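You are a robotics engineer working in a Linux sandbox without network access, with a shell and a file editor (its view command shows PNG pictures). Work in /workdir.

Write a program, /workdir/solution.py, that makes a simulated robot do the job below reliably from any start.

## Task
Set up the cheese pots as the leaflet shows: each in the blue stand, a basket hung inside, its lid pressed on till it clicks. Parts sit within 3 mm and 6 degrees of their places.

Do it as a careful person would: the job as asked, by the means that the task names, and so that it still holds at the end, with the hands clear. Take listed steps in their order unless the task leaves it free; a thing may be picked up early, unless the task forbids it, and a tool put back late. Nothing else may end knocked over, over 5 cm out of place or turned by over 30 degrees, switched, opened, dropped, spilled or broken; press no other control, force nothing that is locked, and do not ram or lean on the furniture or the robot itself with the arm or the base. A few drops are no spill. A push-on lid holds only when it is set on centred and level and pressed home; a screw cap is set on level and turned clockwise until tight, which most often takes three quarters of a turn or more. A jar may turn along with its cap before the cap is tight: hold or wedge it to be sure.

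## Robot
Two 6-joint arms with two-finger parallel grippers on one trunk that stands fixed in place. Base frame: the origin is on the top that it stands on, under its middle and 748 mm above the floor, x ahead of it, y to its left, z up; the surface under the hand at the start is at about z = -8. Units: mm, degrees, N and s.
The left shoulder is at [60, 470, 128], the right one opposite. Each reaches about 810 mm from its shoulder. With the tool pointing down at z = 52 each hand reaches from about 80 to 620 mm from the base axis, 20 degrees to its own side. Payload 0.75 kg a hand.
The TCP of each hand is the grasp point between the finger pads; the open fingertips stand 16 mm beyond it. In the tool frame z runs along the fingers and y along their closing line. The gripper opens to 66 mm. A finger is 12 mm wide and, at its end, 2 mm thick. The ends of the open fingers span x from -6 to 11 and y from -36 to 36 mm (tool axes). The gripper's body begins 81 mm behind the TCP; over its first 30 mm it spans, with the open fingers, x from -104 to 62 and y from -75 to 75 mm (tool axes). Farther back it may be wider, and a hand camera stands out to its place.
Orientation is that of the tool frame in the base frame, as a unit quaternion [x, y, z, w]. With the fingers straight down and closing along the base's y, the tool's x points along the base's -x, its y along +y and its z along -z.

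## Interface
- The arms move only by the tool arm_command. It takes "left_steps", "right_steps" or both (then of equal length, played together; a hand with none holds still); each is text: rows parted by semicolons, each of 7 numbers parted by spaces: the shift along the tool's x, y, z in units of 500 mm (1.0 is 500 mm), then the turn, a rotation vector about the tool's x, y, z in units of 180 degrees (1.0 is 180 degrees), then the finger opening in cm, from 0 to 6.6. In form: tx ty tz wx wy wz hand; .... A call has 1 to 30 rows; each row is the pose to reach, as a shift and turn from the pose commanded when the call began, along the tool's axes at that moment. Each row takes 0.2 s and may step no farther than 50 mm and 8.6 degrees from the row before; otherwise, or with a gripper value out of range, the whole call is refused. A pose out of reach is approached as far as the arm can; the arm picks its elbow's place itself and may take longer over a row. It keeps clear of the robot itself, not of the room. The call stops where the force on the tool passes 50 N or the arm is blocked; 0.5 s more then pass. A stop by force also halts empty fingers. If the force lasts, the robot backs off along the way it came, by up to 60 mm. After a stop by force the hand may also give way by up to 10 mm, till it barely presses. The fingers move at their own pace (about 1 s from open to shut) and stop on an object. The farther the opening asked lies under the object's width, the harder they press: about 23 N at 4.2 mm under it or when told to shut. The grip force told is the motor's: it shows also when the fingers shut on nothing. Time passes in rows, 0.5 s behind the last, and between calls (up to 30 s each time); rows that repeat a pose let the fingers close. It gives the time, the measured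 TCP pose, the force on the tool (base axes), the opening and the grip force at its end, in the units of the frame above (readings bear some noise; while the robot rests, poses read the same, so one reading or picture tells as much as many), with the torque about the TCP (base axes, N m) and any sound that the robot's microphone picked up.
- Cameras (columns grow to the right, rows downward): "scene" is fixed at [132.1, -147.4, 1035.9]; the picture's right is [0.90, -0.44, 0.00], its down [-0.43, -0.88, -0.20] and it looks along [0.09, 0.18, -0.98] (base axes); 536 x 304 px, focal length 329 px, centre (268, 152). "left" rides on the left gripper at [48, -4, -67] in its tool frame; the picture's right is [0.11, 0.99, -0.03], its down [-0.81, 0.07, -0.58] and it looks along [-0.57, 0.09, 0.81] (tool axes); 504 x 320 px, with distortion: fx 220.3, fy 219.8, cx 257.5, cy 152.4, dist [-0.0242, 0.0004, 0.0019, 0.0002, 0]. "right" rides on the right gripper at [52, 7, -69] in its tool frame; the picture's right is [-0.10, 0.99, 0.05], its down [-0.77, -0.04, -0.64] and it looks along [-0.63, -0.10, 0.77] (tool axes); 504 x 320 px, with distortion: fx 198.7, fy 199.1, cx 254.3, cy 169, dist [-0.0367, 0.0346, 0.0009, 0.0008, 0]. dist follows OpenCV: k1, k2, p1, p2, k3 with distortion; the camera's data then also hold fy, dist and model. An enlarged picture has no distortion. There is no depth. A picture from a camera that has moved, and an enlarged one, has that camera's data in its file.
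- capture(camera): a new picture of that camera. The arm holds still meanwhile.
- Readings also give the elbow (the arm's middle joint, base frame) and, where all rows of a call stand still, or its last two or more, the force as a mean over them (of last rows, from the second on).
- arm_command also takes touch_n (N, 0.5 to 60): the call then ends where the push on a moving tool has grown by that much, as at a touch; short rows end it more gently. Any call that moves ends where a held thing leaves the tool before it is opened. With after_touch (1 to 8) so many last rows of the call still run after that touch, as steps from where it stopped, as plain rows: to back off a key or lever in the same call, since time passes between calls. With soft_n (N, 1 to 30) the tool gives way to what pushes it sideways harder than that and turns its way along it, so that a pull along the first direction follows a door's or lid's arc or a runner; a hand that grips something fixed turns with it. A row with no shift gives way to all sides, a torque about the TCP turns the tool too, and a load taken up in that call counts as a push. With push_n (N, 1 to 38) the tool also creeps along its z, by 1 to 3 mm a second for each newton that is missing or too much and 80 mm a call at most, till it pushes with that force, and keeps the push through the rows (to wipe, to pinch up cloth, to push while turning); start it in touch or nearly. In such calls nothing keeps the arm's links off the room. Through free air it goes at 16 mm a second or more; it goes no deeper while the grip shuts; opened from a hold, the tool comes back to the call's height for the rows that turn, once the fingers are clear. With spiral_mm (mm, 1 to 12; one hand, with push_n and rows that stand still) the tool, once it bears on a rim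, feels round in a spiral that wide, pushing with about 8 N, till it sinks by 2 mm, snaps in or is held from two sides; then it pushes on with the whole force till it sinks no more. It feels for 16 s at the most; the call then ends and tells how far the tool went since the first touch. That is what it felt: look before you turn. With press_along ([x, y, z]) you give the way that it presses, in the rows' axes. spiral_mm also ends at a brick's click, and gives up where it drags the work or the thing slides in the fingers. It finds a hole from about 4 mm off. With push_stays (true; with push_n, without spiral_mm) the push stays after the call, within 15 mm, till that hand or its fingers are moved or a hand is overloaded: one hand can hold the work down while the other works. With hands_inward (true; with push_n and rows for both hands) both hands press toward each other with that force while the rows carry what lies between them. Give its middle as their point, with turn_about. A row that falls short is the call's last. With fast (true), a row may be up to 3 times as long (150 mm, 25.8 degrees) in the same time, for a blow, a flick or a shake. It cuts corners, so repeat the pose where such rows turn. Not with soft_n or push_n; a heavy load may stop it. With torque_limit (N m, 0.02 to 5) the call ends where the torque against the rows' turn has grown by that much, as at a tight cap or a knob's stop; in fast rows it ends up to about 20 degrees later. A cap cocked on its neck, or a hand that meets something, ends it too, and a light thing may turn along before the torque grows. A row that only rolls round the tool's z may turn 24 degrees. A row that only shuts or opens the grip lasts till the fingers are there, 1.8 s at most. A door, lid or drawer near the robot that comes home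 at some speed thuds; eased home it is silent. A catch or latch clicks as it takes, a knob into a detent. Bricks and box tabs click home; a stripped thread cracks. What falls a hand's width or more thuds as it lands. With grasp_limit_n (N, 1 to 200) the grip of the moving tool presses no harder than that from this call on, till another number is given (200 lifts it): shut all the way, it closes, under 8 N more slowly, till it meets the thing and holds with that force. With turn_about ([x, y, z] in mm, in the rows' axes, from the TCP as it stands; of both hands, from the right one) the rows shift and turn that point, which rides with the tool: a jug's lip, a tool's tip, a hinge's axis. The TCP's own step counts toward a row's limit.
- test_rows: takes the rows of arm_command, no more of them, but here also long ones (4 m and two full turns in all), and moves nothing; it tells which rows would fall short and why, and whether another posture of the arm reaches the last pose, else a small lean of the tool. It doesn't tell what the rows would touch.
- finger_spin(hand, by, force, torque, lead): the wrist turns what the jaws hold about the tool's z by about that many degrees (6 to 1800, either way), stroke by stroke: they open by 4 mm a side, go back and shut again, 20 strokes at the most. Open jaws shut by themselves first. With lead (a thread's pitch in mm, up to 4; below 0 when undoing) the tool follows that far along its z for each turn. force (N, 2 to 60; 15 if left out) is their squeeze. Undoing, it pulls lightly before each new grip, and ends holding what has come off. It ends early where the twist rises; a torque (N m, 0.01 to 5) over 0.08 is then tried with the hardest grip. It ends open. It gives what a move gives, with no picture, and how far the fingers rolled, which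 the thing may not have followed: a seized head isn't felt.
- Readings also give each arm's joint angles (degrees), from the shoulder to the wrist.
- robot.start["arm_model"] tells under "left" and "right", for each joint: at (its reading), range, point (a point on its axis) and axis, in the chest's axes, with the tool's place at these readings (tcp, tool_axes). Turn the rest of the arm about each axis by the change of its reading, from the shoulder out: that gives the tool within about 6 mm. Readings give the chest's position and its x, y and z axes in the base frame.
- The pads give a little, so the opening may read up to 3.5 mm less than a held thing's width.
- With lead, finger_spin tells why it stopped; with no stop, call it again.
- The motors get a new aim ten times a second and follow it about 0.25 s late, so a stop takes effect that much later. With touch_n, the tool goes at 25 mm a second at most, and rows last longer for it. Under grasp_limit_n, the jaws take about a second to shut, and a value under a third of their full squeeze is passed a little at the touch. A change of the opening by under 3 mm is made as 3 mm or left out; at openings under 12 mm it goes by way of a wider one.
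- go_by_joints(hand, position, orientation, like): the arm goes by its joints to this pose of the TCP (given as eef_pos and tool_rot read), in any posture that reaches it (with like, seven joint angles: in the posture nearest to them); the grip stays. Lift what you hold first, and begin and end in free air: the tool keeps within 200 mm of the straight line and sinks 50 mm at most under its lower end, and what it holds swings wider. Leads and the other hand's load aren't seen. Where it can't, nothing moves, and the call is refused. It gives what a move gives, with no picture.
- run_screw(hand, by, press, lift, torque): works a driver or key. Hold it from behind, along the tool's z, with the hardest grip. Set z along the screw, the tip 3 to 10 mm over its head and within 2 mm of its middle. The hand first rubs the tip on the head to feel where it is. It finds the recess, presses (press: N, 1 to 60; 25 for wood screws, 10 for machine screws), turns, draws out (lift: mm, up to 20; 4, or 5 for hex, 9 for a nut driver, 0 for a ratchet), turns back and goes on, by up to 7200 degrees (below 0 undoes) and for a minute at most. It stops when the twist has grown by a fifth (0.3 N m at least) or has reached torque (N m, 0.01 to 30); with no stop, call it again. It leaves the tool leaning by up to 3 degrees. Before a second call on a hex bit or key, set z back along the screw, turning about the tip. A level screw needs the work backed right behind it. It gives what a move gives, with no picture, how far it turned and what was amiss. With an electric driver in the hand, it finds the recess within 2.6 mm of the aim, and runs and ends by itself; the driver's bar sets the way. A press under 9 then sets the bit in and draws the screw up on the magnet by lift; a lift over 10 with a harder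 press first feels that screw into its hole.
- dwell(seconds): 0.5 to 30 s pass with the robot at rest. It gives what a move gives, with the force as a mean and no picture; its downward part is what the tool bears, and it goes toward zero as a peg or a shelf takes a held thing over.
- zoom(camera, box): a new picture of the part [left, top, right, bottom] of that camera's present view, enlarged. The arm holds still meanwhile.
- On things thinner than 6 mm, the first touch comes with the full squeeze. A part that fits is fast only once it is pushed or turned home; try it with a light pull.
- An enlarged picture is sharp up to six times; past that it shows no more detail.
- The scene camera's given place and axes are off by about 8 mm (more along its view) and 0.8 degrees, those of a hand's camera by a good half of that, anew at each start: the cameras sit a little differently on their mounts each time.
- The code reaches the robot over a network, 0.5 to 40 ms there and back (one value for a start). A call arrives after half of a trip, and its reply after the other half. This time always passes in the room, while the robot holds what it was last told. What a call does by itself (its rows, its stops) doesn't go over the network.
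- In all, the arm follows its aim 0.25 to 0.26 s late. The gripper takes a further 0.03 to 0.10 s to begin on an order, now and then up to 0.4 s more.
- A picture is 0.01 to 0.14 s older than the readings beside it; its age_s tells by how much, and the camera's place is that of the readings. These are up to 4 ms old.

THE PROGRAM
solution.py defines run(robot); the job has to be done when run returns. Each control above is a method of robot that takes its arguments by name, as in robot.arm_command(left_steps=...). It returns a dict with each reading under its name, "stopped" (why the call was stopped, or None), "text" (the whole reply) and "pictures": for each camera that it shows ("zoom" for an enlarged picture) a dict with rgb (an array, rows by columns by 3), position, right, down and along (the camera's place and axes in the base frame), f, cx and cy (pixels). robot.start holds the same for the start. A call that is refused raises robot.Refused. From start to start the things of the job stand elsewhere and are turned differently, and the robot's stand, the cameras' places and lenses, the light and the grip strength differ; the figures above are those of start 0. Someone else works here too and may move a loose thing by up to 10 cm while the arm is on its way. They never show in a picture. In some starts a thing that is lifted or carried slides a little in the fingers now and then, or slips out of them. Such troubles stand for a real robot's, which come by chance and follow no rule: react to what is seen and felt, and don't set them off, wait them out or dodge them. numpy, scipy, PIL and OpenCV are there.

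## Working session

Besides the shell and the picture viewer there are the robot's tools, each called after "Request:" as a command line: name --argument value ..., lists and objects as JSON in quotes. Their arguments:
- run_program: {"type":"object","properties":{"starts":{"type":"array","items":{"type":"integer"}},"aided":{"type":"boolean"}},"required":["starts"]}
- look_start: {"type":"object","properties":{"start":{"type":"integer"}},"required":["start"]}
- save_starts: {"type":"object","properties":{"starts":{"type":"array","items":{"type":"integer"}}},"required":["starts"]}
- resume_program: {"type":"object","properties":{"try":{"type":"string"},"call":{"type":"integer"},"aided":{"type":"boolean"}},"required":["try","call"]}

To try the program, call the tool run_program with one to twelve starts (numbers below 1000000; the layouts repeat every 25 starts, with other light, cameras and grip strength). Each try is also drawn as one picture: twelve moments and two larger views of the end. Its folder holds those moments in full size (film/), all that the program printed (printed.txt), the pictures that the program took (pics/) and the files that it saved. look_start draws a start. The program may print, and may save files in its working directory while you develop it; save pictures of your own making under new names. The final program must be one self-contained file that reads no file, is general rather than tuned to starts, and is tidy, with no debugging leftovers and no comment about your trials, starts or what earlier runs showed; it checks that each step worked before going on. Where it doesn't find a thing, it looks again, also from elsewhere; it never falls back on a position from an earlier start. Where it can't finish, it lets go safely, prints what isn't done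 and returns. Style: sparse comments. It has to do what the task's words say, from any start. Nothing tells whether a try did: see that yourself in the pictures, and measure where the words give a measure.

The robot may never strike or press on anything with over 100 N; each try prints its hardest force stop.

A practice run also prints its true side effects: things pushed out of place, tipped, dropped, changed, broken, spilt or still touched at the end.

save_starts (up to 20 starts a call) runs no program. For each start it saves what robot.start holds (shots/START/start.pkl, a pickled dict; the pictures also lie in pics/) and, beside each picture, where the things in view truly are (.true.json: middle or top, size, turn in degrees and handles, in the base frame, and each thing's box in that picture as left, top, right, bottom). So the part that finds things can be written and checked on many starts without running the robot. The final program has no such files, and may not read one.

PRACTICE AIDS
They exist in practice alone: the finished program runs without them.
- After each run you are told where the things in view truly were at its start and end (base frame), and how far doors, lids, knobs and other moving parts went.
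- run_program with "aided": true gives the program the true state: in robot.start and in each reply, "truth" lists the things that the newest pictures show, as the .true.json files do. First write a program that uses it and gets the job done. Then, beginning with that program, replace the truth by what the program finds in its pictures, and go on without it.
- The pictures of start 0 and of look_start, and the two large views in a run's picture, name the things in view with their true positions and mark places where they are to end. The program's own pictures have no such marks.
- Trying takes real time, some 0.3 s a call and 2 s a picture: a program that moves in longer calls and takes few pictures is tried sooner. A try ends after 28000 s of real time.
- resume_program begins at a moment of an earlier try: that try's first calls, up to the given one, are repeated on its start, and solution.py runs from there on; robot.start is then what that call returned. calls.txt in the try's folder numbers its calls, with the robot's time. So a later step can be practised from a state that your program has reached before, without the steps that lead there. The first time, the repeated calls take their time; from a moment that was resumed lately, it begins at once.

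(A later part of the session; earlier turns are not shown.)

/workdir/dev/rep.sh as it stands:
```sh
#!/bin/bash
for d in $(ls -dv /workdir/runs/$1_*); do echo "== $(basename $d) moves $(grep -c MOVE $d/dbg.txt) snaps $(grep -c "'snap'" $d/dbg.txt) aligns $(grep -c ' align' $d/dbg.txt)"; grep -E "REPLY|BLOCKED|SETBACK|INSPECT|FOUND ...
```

```bash
cd /workdir/dev; ./rep.sh 022 130 32 | grep -v "test drop"
```

```text
== 022_start1 moves 24 snaps 3 aligns 112
[41] INSPECT basket [133.85 149.23 24.85]
[48] FOUND basket [135.4 155.28 24.86] [0. 0. 1.] true ([136.0, 152.0, 18.0], 0)
[60] DROP pot [223.78 193.51 75. ] 22.84
[65] INSPECT pot [255. 141. 28.]
[73] INSPECT pot [399. 657. 12.]
[82] INSPECT pot [237. 189. 12.]
[92] INSPECT pot [216. 168. 12.]
[102] INSPECT pot [249. 150. 28.]
[125] INSPECT pot [ 459. -405. 28.]
[135] INSPECT pot [228. 231. 28.]
[142] FOUND pot [219.91 199.23 73.7 ] [ 0.02 0.01 -1. ] true ([220.0, 200.0, 75.0], 0)
[142] INSPECT basket [135.31 150.15 24.88]
[148] FOUND basket [136. 151.5 24.88] [0. 0. 1.] true ([136.0, 152.0, 18.0], 0)
[150] INSPECT basket [219. 225. 12.]
[158] INSPECT basket [216. 219. 12.]
[166] INSPECT basket [ 444. -219. 12.]
[176] INSPECT basket [564. -81. 12.]
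[190] INSPECT basket [417. 657. 12.]
[209] INSPECT basket [564. -63. 12.]
[221] SHUNT pot [218.67 199.45 77.37] [np.float64(35.03669487015332)] ('right', array([76.68, 55.19, 51.66, 0. , 27.6 , 0. ]), arr
[232] SETDOWN [131.5 -40.12 28.88] [-0.73 -0.68 0. ] [ 73.39 54.68 59.77 20.68 102.67 28.65]
[240] SHUNT pot [108.94 -61.19 28.88] [np.float64(7.821307199627207)] ('right', array([105.26, 24.69, 121.09, -87.86, 44.07, 134.9
[245] SETBACK the pot is not where it was
[248] INSPECT pot [111. -57. 28.]
[254] FOUND pot [107.23 -57.23 27.83] [ 0.73 0.69 -0.03] true ([108.0, -55.0, 21.0], 91)
[254] SHUNT pot [107.23 -57.23 27.83] [np.float64(7.9394871196777235)] ('right', array([ 73.47, 56.13, 55.06, 19. , 103.32, 28.68]
[262] SETDOWN [110. -60. -1.] [0. 0. 1.] [103.18 23.58 118.68 -83.89 43.14 128.4 ]
[323] DROP pot [ 266.19 -290.49 75. ] 18.37
[328] INSPECT pot [ 324. -240. 28.]
[334] FOUND pot [ 322.87 -239.67 28.94] [ 0.72 0.69 -0.03] true ([323.0, -237.0, 22.0], 90)
== 022_start2 moves 21 snaps 4 aligns 77
[55] DROP pot [ 232.73 -126.6 75. ] 32.86
[60] INSPECT pot [ 228. -135. 80.]
[66] FOUND pot [ 232.32 -128.82 54.98] [-0.01 -0.04 -1. ] true ([236.0, -127.0, 57.0], 0)
[66] SHUNT pot [ 232.32 -128.82 54.98] [np.float64(37.553132817884915)] ('left', array([-80.15, 46.6 , 72.87, 48.81, 25.15, -64.67
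[78] SETDOWN [190.68 60.48 29.59] [0.34 0.94 0. ] [-79.57 54.25 61.6 21.91 104.33 27.78]
[86] SHUNT pot [201.38 90.25 29.59] [np.float64(9.237801182602691)] ('left', array([-50.07, 21.35, 119.82, -75.49, 38.55, 120.85])
[96] SETDOWN [201.65 85.51 4.13] [-0.06 0.16 0.98] [-69.67 51.38 58.09 -0.06 105.11 0.12]
[127] SETBACK the pot is not where it was
[130] INSPECT pot [207. 87. 28.]
[138] INSPECT pot [195. 105. 12.]
[162] INSPECT pot [ 591. -126. 12.]
[179] INSPECT pot [183. -3. 80.]
[189] INSPECT pot [210. 126. 28.]
[196] FOUND pot [200.08 94.18 31. ] [ 0.01 0. -1. ] true ([201.0, 96.0, 28.0], 180)
[196] SHUNT pot [200.08 94.18 31. ] [np.float64(37.20243467020322)] ('left', array([-74.38, 54.44, 58.86, 9.42, 103.09, 14.28]), a
[206] SETDOWN [181.38 118.55 29.62] [-0.4 -0.91 0. ] [-55.41 22.46 120.79 -83.35 40.12 127.55]
[216] SHUNT pot [168.58 89.6 29.62] [np.float64(8.94272025625052)] ('left', array([-84.13, 50.96, 63.57, 17.78, 98.72, 27.16]), ar
[227] SETDOWN [110. 90. -1.02] [0. 0. 1.] [-60.28 19.52 125. -85.6 44.06 133.55]
[245] SETBACK stopped in row 5 (left hand): the held thing left the tool; the commanded pose is now the measured one
[250] INSPECT pot [104.22 95.15 31.65]
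[256] FOUND pot [104.4 95.26 31.65] [0. 0. 1.] true ([105.0, 96.0, 28.0], 0)
[270] DROP pot [173.26 -21.47 75. ] 38.98
[275] INSPECT pot [180. -30. 62.]
[281] FOUND pot [182.58 -38.18 42.4 ] [-0.15 0.24 0.96] true ([184.0, -36.0, 39.0], 0)
[281] MOVE pot 25.63 [187.29 -45.7 12.03] None left -3.71 18.14
[281] SHUNT pot [182.58 -38.18 42.4 ] [np.float64(2.4557193571899782)] ('left', array([-77.7 , 42.24, 65.99, 3.3 , 63.52, -20.97])
[289] SETDOWN [110. 90. -1.02] [0. 0. 1.] [-82.11 25.36 95.04 -1.16 60.59 0.73]
[372] REPLY {'heard': 'thud'}
[374] DROP basket [ 277.39 -254.99 98.32] 27.20
== 022_start3 moves 19 snaps 4 aligns 63
[43] SETBACK the pot is not where it was
[44] INSPECT pot [ 3.53 -101.23 31.8 ]
[50] FOUND pot [ -34.97 -101.96 31.8 ] [0. 0. 1.] true ([-39.0, -100.0, 24.0], 0)
[64] DROP pot [145.17 -17.87 75. ] 16.45
[69] INSPECT pot [90. 51. 12.]
[76] FOUND pot [76.57 49.01 33.75] [-0.98 -0.19 0.03] true ([75.0, 49.0, 22.0], 90)
[76] SHUNT pot [76.57 49.01 33.75] [np.float64(35.81901186756809)] ('right', array([80.18, 55.39, 49.27, 22.67, 84.91, 65.13]), ar
[86] SETDOWN [100.47 -67.83 29.76] [-0.68 -0.73 0. ] [80.47 36.09 84.05 13.75 80.09 29.64]
[94] SHUNT pot [ 78.77 -91.1 29.76] [np.float64(9.209822720543931)] ('right', array([108.45, 17.98, 124.97, -76.6 , 39.14, 124. ])
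[102] SETDOWN [ 80. -90. -1.03] [0. 0. 1.] [ 76.18 50.08 66.24 20.37 103.4 27.07]
[165] DROP pot [153.06 -33.33 75. ] 29.12
[170] INSPECT pot [ 63. -72. 28.]
[176] FOUND pot [ 71.92 -70.6 30.45] [-0.95 0.32 -0.01] true ([69.0, -69.0, 22.0], 90)
[176] SHUNT pot [ 71.92 -70.6 30.45] [np.float64(35.040108214389555)] ('right', array([ 78.68, 27.33, 97.99, 26.89, 54.78, -98.1 ]
[185] SETDOWN [ 78.27 -182.15 29.78] [0.06 1. 0. ] [ 86.5 6.01 127.32 -0.25 24.39 0.24]
[195] SHUNT pot [ 80.26 -150.38 29.78] [np.float64(7.997980720490914)] ('right', array([86.38, 42.1 , 79.8 , 0. , 95.6 , 0. ]), ar
[203] SETDOWN [ 80. -90. -1.03] [0. 0. 1.] [ 63.81 19.65 125.31 85.56 45.69 -133.56]
[266] REPLY {'heard': 'thud'}
[268] DROP basket [139.16 215.89 98.97] 38.53
[272] INSPECT basket [140.36 208.04 25.69]
[278] FOUND basket [139.42 208.64 25.7 ] [0. 0. 1.] true ([138.0, 210.0, 18.0], 0)
[328] REPLY {'heard': 'thud'}
[330] DROP basket [398.89 -42.83 99.01] 26.98
[334] INSPECT basket [426. 63. 28.]
[341] FOUND basket [429.95 82.71 23.84] [ 0.01 -0. -1. ] true ([428.0, 83.0, 18.0], 180)
[341] INSPECT lid [ 402.6 -114.02 11.06]
[348] FOUND lid [ 403.1 -113.05 11.06] [0. 0. 1.] true ([401.0, -114.0, 3.0], 0)
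[348] SHUNT basket [429.78 82.98 25.6 ] [np.float64(41.69776819277624), np.float64(52.24332663510279)] ('left', array([-38.99, 34.
== 022_start4 moves 19 snaps 4 aligns 55
[41] INSPECT pot [ 195.28 -439.19 32.04]
[47] FOUND pot [ 195.21 -439.12 32.06] [0. 0. 1.] true ([200.0, -438.0, 28.0], 0)
[59] DROP pot [ 217.26 -122.8 75. ] 20.06
[63] INSPECT pot [ 204. -141. 100.]
[69] FOUND pot [ 210.59 -122.35 61.8 ] [-0.02 0.03 1. ] true ([217.0, -121.0, 58.0], 0)
[120] DROP pot [171.19 34.13 75. ] 29.03
[125] INSPECT pot [183. 81. 28.]
[132] FOUND pot [186.03 90.56 30.55] [ 0.24 0.97 -0.01] true ([192.0, 91.0, 26.0], 90)
[132] SHUNT pot [186.03 90.56 30.55] [np.float64(10.976805951376868)] ('left', array([-56.51, 17.44, 121.08, -65.7 , 30.04, -77.03
[141] SETDOWN [200. 30. -1.04] [0. 0. 1.] [ -90.41 29.5 108.39 80.96 42.98 -122.45]
[200] REPLY {'heard': 'thud'}
[202] DROP basket [ 264.19 -348.03 99.7 ] 25.70
[206] INSPECT basket [ 222. -372. 12.]
[212] FOUND basket [ 220.58 -371.71 23.82] [-0.87 -0.48 0.14] true ([225.0, -370.0, 20.0], 82)
[212] SHUNT basket [ 220.58 -371.71 23.82] [np.float64(11.36907458294046)] ('right', array([ 31.32, -26.49, 157.06, 0. , 19.91, -0
[217] REPLY {'right hand out of reach, approached as far as the arm can': "row 6 (row 6: the arm would meet the robot's body; shor
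[218] SETBACK missed the basket
[223] INSPECT basket [ 225. -372. 12.]
[229] FOUND basket [ 219.95 -372.85 23.04] [-0.86 -0.49 0.14] true ([224.0, -371.0, 20.0], 82)
[229] SHUNT basket [ 219.95 -372.85 23.04] [np.float64(11.353382272718065)] ('right', array([ 31.15, -26.59, 157.24, -0. , 19.93, 
[234] REPLY {'right hand out of reach, approached as far as the arm can': "row 9 (row 9: the arm would meet the robot's body; shor
[235] SETBACK missed the basket
[240] INSPECT basket [ 222. -372. 12.]
[246] FOUND basket [ 218.13 -372.57 26.89] [-0.85 -0.5 0.14] true ([223.0, -370.0, 19.0], 83)
[246] SHUNT basket [ 218.13 -372.57 26.89] [np.float64(11.24791807693451)] ('right', array([ 31.54, -28.35, 157.01, -0. , 21.85, 0
[251] REPLY {'right hand out of reach, approached as far as the arm can': "row 9 (row 9: the arm would meet the robot's body; shor
[253] SETBACK stopped in row 4 (right hand): the held thing left the tool; the commanded pose is now the measured one
[258] INSPECT basket [ 219. -366. 12.]
[264] FOUND basket [ 215.24 -367.39 23.82] [-0.86 -0.5 0.14] true ([219.0, -365.0, 20.0], 82)
```

```bash
cd /workdir/dev; ls; cat mk.sh; wc -l src/*
```

```text
all.pkl
an1.py
an2.py
an3.py
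an4.py
an5.py
an6.py
an7.py
cams.py
ed.py
fing.pkl
geo.py
hooks.py
kin.py
m0.png
m1.png
m2.png
mk.sh
mont.py
off.py
rd.py
rec.py
rep.sh
rp.py
sh.py
src
src_v1
t.png
t1.py
t2.py
t3.py
t4.py
t5.py
t6.py
t7.py
t8.py
tile.py
truth.py
u.png
vis0.py
x_drop.py
x_id.py
x_press.py
x_rel.py
x_stick.py
x_survey.py
xlib.py
#!/bin/bash
cd /workdir/dev; cat src/*.py "$@" > ../solution.py; python3 -m py_compile ../solution.py
  243 src/1_arm.py
   94 src/2_shapes.py
  162 src/3_sight.py
  344 src/4_world.py
  212 src/5_plan.py
  383 src/6_job.py
 1438 total
```

```bash
cd /workdir/dev; cat src/0* src/1_arm.py src/2_shapes.py 2>/dev/null
```

```text
"""Sets up the cheese pots: pots into the stand, baskets into the pots, lids pressed on.

Lengths are in mm, angles in radians unless named otherwise; poses are 4x4 matrices.
"""
import itertools
from collections import namedtuple
from functools import cached_property

import cv2
import numpy as np
from numpy.linalg import inv, norm, solve
from scipy.linalg import block_diag
from scipy.spatial.transform import Rotation

DEG = np.pi / 180
UP = np.array([0.0, 0.0, 1.0])


def turn(vector):
    return cv2.Rodrigues(np.array(vector, float))[0]


def rz(angle):
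    c, s = np.cos(angle), np.sin(angle)
    return np.array([[c, -s, 0], [s, c, 0], [0, 0, 1]])


def ry(angle):
    c, s = np.cos(angle), np.sin(angle)
    return np.array([[c, 0, s], [0, 1, 0], [-s, 0, c]])


def frame(position, axes=np.eye(3)):
    pose = np.eye(4)
    pose[:3, :3], pose[:3, 3] = axes, position
    return pose


def apply(pose, points):
    return np.asarray(points) @ pose[:3, :3].T + pose[:3, 3]


def raised(pose, height):
    return frame(UP * height) @ pose


def bearing(vector):
    return np.arctan2(vector[1], vector[0])


def heading(angle):
    return np.array([np.cos(angle), np.sin(angle), 0.0])


def wrapped(angle):
    return (angle + np.pi) % (2 * np.pi) - np.pi


def lean(axis, yaw):
    """The angle by which an axis leans from the vertical toward a bearing."""
    return np.arctan2(axis @ heading(yaw), axis[2])


class Setback(Exception):
    """A step did not work out; the job looks again and goes on from what it sees."""


class Arm:
    """One arm as its motors read it, moved with allowance for joint sag and stiction."""

    OPEN = 66.0
    DRAG = np.array([0.1, 0.42, 0.42, 0.05, 0.15, 0.1]) * DEG
    STIFFNESS = np.array([330, 205, 175, 10, 30, 10]) * 1000.0
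    SWING = np.array([0.9, 0, 0, -1.4, 0, 1.5]) * DEG

    def __init__(self, robot, name):
        self.robot, self.name = robot, name
        self.side = 1 if name == "left" else -1
        model = robot.start["arm_model"][name]
        joints = np.array([model["point"][i] for i in (1, 3, 5)] + [model["tcp"]])
        self.shoulder = joints[0] + robot.start["chest position"]
        self.upper, self.fore, self.hand = norm(np.diff(joints, axis=0), axis=1)
        self.opening, self.clicked = self.OPEN, False
        self.read(robot.start)
        self.goal, self.way = self.q, np.zeros(6)
        self.rebase()
        self.camera = Camera(self.picture(), self.pose)

    def picture(self):
        return self.robot.capture(camera=self.name)["pictures"][self.name]

    def read(self, reply):
        angles = np.delete(reply[self.name + "_joint angles"], 2)
        signs = [-self.side, 1, 1, -self.side, 1, -self.side]
        q = (angles * signs + [0, 11.22, -11.22, 0, 0, 0]) * DEG
        # The TCP reading is finer than the joint readings.
        jac = self.jacobian(q)
        miss = reply[self.name + "_eef_pos"] - self.forward(q)[:3, 3]
        self.q = q + jac.T @ solve(jac @ jac.T + 130.0**2 * np.eye(3), miss)
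        self.pose = self.forward(self.q)
        self.width = reply[self.name + "_grip_width"]
        self.force = np.array(reply.get(self.name + "_mean force", reply[self.name + "_ft_force"]))

    def forward(self, q):
        upper = rz(q[0]) @ ry(q[1])
        fore = upper @ ry(q[2])
        tool = fore @ rz(q[3]) @ ry(q[4]) @ rz(q[5])
        reach = self.upper * upper[:, 2] + self.fore * fore[:, 2] + self.hand * tool[:, 2]
        return frame(self.shoulder + reach, tool)

    def jacobian(self, q):
        here = self.forward(q)[:3, 3]
        return np.array([self.forward(q + step)[:3, 3] - here for step in 1e-5 * np.eye(6)]).T / 1e-5

    def bend(self, out, up):
        """Shoulder and elbow angles that put the wrist at this place in the arm's plane."""
        cosine = (out**2 + up**2 - self.upper**2 - self.fore**2) / (2 * self.upper * self.fore)
        elbow = np.arccos(np.clip(cosine, -1, np.cos(10 * DEG)))
        inner = np.arctan2(self.fore * np.sin(elbow), self.upper + self.fore * np.cos(elbow))
        return np.arctan2(out, up) - inner, elbow

    def inverse(self, pose):
        wrist = apply(pose, [0, 0, -self.hand]) - self.shoulder
        waist = bearing(wrist)
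        shoulder, elbow = self.bend(norm(wrist[:2]), wrist[2])
        m = (rz(waist) @ ry(shoulder + elbow)).T @ pose[:3, :3]
        pitch = np.arccos(np.clip(m[2, 2], np.cos(124 * DEG), 1))
        return np.array([waist, shoulder, elbow, bearing(m[:, 2]), pitch, np.arctan2(m[2, 1], -m[2, 0])])

    def reaches(self, pose):
        _, shoulder, elbow, twist, pitch, roll = self.inverse(pose) / DEG
        return 20 < elbow < 158 and shoulder < 78 and abs(twist) < 95 and 12 < pitch < 120 and abs(roll) < 160

    @staticmethod
    def sag(q):
        upper, fore, hand = np.sin(np.cumsum(q[[1, 2, 4]]))
        return np.array([0, 0.8 * upper + 0.7 * fore, 0.45 * fore, 0, 0.35 * hand, 0]) * DEG

    def between(self, start, end, share):
        """Joints part way along a path that is straight in the arm's own plane."""
        q = start + share * (end - start)
        tips = []
        for joints in (start, end):
            slopes = np.cumsum(joints[[1, 2, 4]])
            tips.append(np.array([np.sin(slopes), np.cos(slopes)]) @ [self.upper, self.fore, self.hand])
        slope = q[1] + q[2] + q[4]
        wrist = tips[0] + share * (tips[1] - tips[0]) - self.hand * np.array([np.sin(slope), np.cos(slope)])
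        q[1], q[2] = self.bend(*wrist)
        q[4] = slope - q[1] - q[2]
        return q

    def aim(self):
        """The joint command that brings the arm to its goal, coming the way it last went."""
        return self.goal + self.DRAG * self.way - self.sag(self.goal)

    def rebase(self, share=1.0):
        """Takes the standing command to mean the place that the arm has really got to."""
        self.goal = self.goal + share * (self.q - self.goal)
        self.command = self.aim()

    def send(self, aims, **options):
        """Plays joint commands, one a row."""
        poses = [self.forward(self.command)]
        for aim in aims:
            step = inv(poses[-1]) @ self.forward(aim)
            angle = Rotation.from_matrix(step[:3, :3]).magnitude()
            count = int(max(norm(step[:3, 3]) / 46, angle / (8 * DEG))) + 1
            poses += [self.forward(q) for q in np.linspace(self.command, aim, count + 1)[1:]]
            self.command = aim
        for first in range(0, len(poses) - 1, 30):
            rows = []
            for pose in poses[first + 1:first + 31]:
                step = inv(poses[first]) @ pose
                spin = Rotation.from_matrix(step[:3, :3]).as_rotvec() / np.pi
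                rows.append(" ".join(f"{v:.6f}" for v in [*step[:3, 3] / 500, *spin, self.opening / 10]))
            try:
                reply = self.robot.arm_command(**{self.name + "_steps": "; ".join(rows)}, **options)
                self.read(reply)
            except self.robot.Refused as refusal:
                reply = {"stopped": f"refused: {refusal}"}
            self.clicked |= any(sound in str(reply.get("heard")) for sound in ("snap", "click"))
            if reply["stopped"]:
                self.way = np.zeros(6)
                self.rebase()
                raise Setback(reply["stopped"])

    def route(self, end, shares):
        """Advances the goal to `end` and gives the joint commands on the way."""
        start, aims = self.goal, []
        for share in shares:
            q = self.between(start, end, share)
            self.way = np.clip(self.way + (q - self.goal) / (0.12 * DEG), -1, 1)
            self.goal = q
            aims.append(self.aim())
        return aims

    def glide(self, end, pace):
        step = inv(self.forward(self.goal)) @ self.forward(end)
        swing = max(Rotation.from_matrix(step[:3, :3]).magnitude(), abs(end - self.goal)[5])
        count = int(max(norm(step[:3, 3]) / pace, swing / (5 * DEG))) + 2
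        return self.route(end, (1 - np.cos(np.pi * np.arange(1, count + 1) / count)) / 2)

    def move(self, *poses, pace=28.0):
        """Goes through the poses at about `pace` mm a row."""
        aims = [aim for pose in poses for aim in self.glide(self.inverse(pose), pace)]
        self.send(aims + aims[-1:])

    def shift(self, step, pace):
        self.move(frame(step) @ self.forward(self.goal), pace=pace)

    def settle(self, pose, share):
        """Comes down on a pose in free air, every joint always from the same side.

        Sticking joints jump past small corrections, but they repeat a run-up well.
        """
        aims = self.glide(self.inverse(raised(pose, 16)) + self.SWING, 20)
        aims += self.route(self.inverse(pose), np.linspace(0, 1, 7))
        self.way[self.SWING != 0] = 0
        self.send(aims + aims[-1:] * 2 + [self.aim()])
        self.rebase(share)

    def press(self):
        """Pushes straight down ever harder until a click is heard or the force limit is near."""
        rest, height, push = self.command, self.pose[2, 3], 0
        per_newton = -self.jacobian(self.q)[2] / self.STIFFNESS
        while not self.clicked and norm(self.force) < 44 and push < 70 and self.pose[2, 3] > height - 14:
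            push += min(7, 0.55 * (48 - norm(self.force)))
            aim = rest + push * per_newton
            self.send([*np.linspace(self.command, aim, 4)[1:], aim])
            dbg('press', push, (self.pose[:3, 3] - self.forward(self.goal)[:3, 3]) @ rz(self.q[0]), self.force @ rz(self.q[0]))
        self.send(np.linspace(self.command, rest, 6)[1:])

    def grip(self, opening, force):
        self.opening = opening
        self.send([self.command] * 3, grasp_limit_n=force)

    def shut(self):
        self.grip(0, 14)

    def release(self):
        """Eases the grip before opening it, or a light part may cling to one finger."""
        self.grip(0, 2)
        self.grip(self.OPEN, 2)


# Shapes at nominal size. Round parts are convex pieces, each as (radius, height) from the foot up.
PIECES = {
    "pot": [[(29.0, 1.0), (29.0, 53.0), (26.4, 60.0), (24.8, 62.0)]],
    "basket": [[(19.4, 0.5), (21.6, 40.0)], [(25.3, 40.0), (25.2, 49.8)]],
    "lid": [[(29.7, 0.0), (29.6, 21.2)]],
}
MOUTH = {"pot": (23.0, 61.6), "basket": (19.0, 49.4), "lid": (26.7, 0.0)}
RADIUS = {"stand": 92.0, "pot": 29.0, "basket": 25.2, "lid": 29.8}
HEIGHT = {"stand": 28.0, "pot": 62.0, "basket": 50.0, "lid": 21.5}
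SQUARE = np.array([[-1, -1, 0], [1, -1, 0], [1, 1, 0], [-1, 1, 0]])
HOLES = 44.0 * SQUARE
HOLE_RIM = (30.3, 26.3)
AROUND = np.array([heading(angle) for angle in np.arange(48) * np.pi / 24])


def stroke(start, end, count):
    """Samples of a straight edge, as rows of point, tangent and the edge's own width."""
    way = np.subtract(end, start)
    shares = (np.arange(count)[:, None] + 0.5) / count
    return np.c_[start + shares * way, np.tile([*way / norm(way), 0.25], (count, 1))]


def ring(radius, height, middle=0.0, sense=1, width=0.25):
    return np.c_[middle + radius * AROUND + height * UP, sense * np.cross(UP, AROUND), [width] * len(AROUND)]


def hull(kind):
    """Points all round a part."""
    return np.vstack([ring(*edge)[::3, :3] for piece in PIECES[kind] for edge in piece])


def stand_outline(eye):
    corners = RADIUS["stand"] * SQUARE
    curves = [ring(*HOLE_RIM, hole, -1, 1.0) for hole in HOLES]
    for start, end in zip(corners, np.roll(corners, -1, axis=0)):
        rise = UP * HEIGHT["stand"] * ((eye - start) @ (start + end) < 0)
        curves.append(stroke(start + rise, end + rise, 48))
    return np.vstack(curves)


def outline(kind, eye):
    """The edges that a thing shows to an eye, both in its own frame."""
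    if kind == "stand":
        return stand_outline(eye)
    outward = np.sign(MOUTH[kind][1] - HEIGHT[kind] / 2)
    curves = [ring(*MOUTH[kind], sense=-outward)] if outward * (eye[2] - MOUTH[kind][1]) > 0 else []
    for piece in PIECES[kind]:
        normals = np.vstack([[0, -1], np.diff(piece, axis=0)[:, ::-1] * [1, -1], [0, 1]])
        own = []
        for i, (radius, height) in enumerate(piece):
            below, above = (n[0] * (AROUND @ eye - radius) + n[1] * (eye[2] - height) > 0
                            for n in normals[i:i + 2])
            own.append(ring(radius, height, sense=np.where(above, 1, -1)[:, None])[below != above])
        (r0, z0), (r1, z1) = piece[:2]
        cosine = (r0 + (r1 - r0) * (eye[2] - z0) / (z1 - z0)) / (norm(eye[:2]) + 1e-6)
        if abs(cosine) < 0.95:
            for sense in (1, -1):
                out = heading(bearing(eye) + sense * np.arccos(cosine))
                ends = [r0 * out + z0 * UP, r1 * out + z1 * UP][::sense]
                own.append(stroke(*ends, int((z1 - z0) / 5) + 1))
        own = np.vstack(own)
        for other in PIECES[kind]:
            if other is not piece:
                own = own[~behind(other, eye, own[:, :3], 1.0)]
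        curves.append(own)
    return np.vstack(curves)


def crossing(eye, rays, low, high):
    """The shares of the rays' lengths at which they enter and leave a slab or box."""
    ends = np.array([low - eye, high - eye])[:, None] / np.where(rays == 0, 1e-9, rays)
    return ends.min(axis=0).max(axis=1).clip(0), ends.max(axis=0).min(axis=1).clip(None, 1)


def behind(piece, eye, points, margin):
    radii, heights = np.transpose(piece)
    rays = points - eye
    enter, leave = crossing(eye[2:], rays[:, 2:], heights[0], heights[-1] + margin / 2)
    nearest = np.clip(-rays[:, :2] @ eye[:2] / (np.sum(rays[:, :2] ** 2, axis=1) + 1e-9), enter, leave)
    return (enter < leave) & (norm(eye[:2] + nearest[:, None] * rays[:, :2], axis=1) < radii.max() + margin)


def hides(kind, eye, points, margin):
    if kind == "stand":
        corner = np.array([RADIUS[kind] + margin] * 2 + [HEIGHT[kind]])
        return np.less(*crossing(eye, points - eye, -corner, corner))
    return np.any([behind(piece, eye, points, margin) for piece in PIECES[kind]], axis=0)


def spread(kind, points):
    """How far points lie from a thing's axis, in a measure that fits its footprint."""
    return norm(points[..., :2], np.inf if kind == "stand" else 2, axis=-1)
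```

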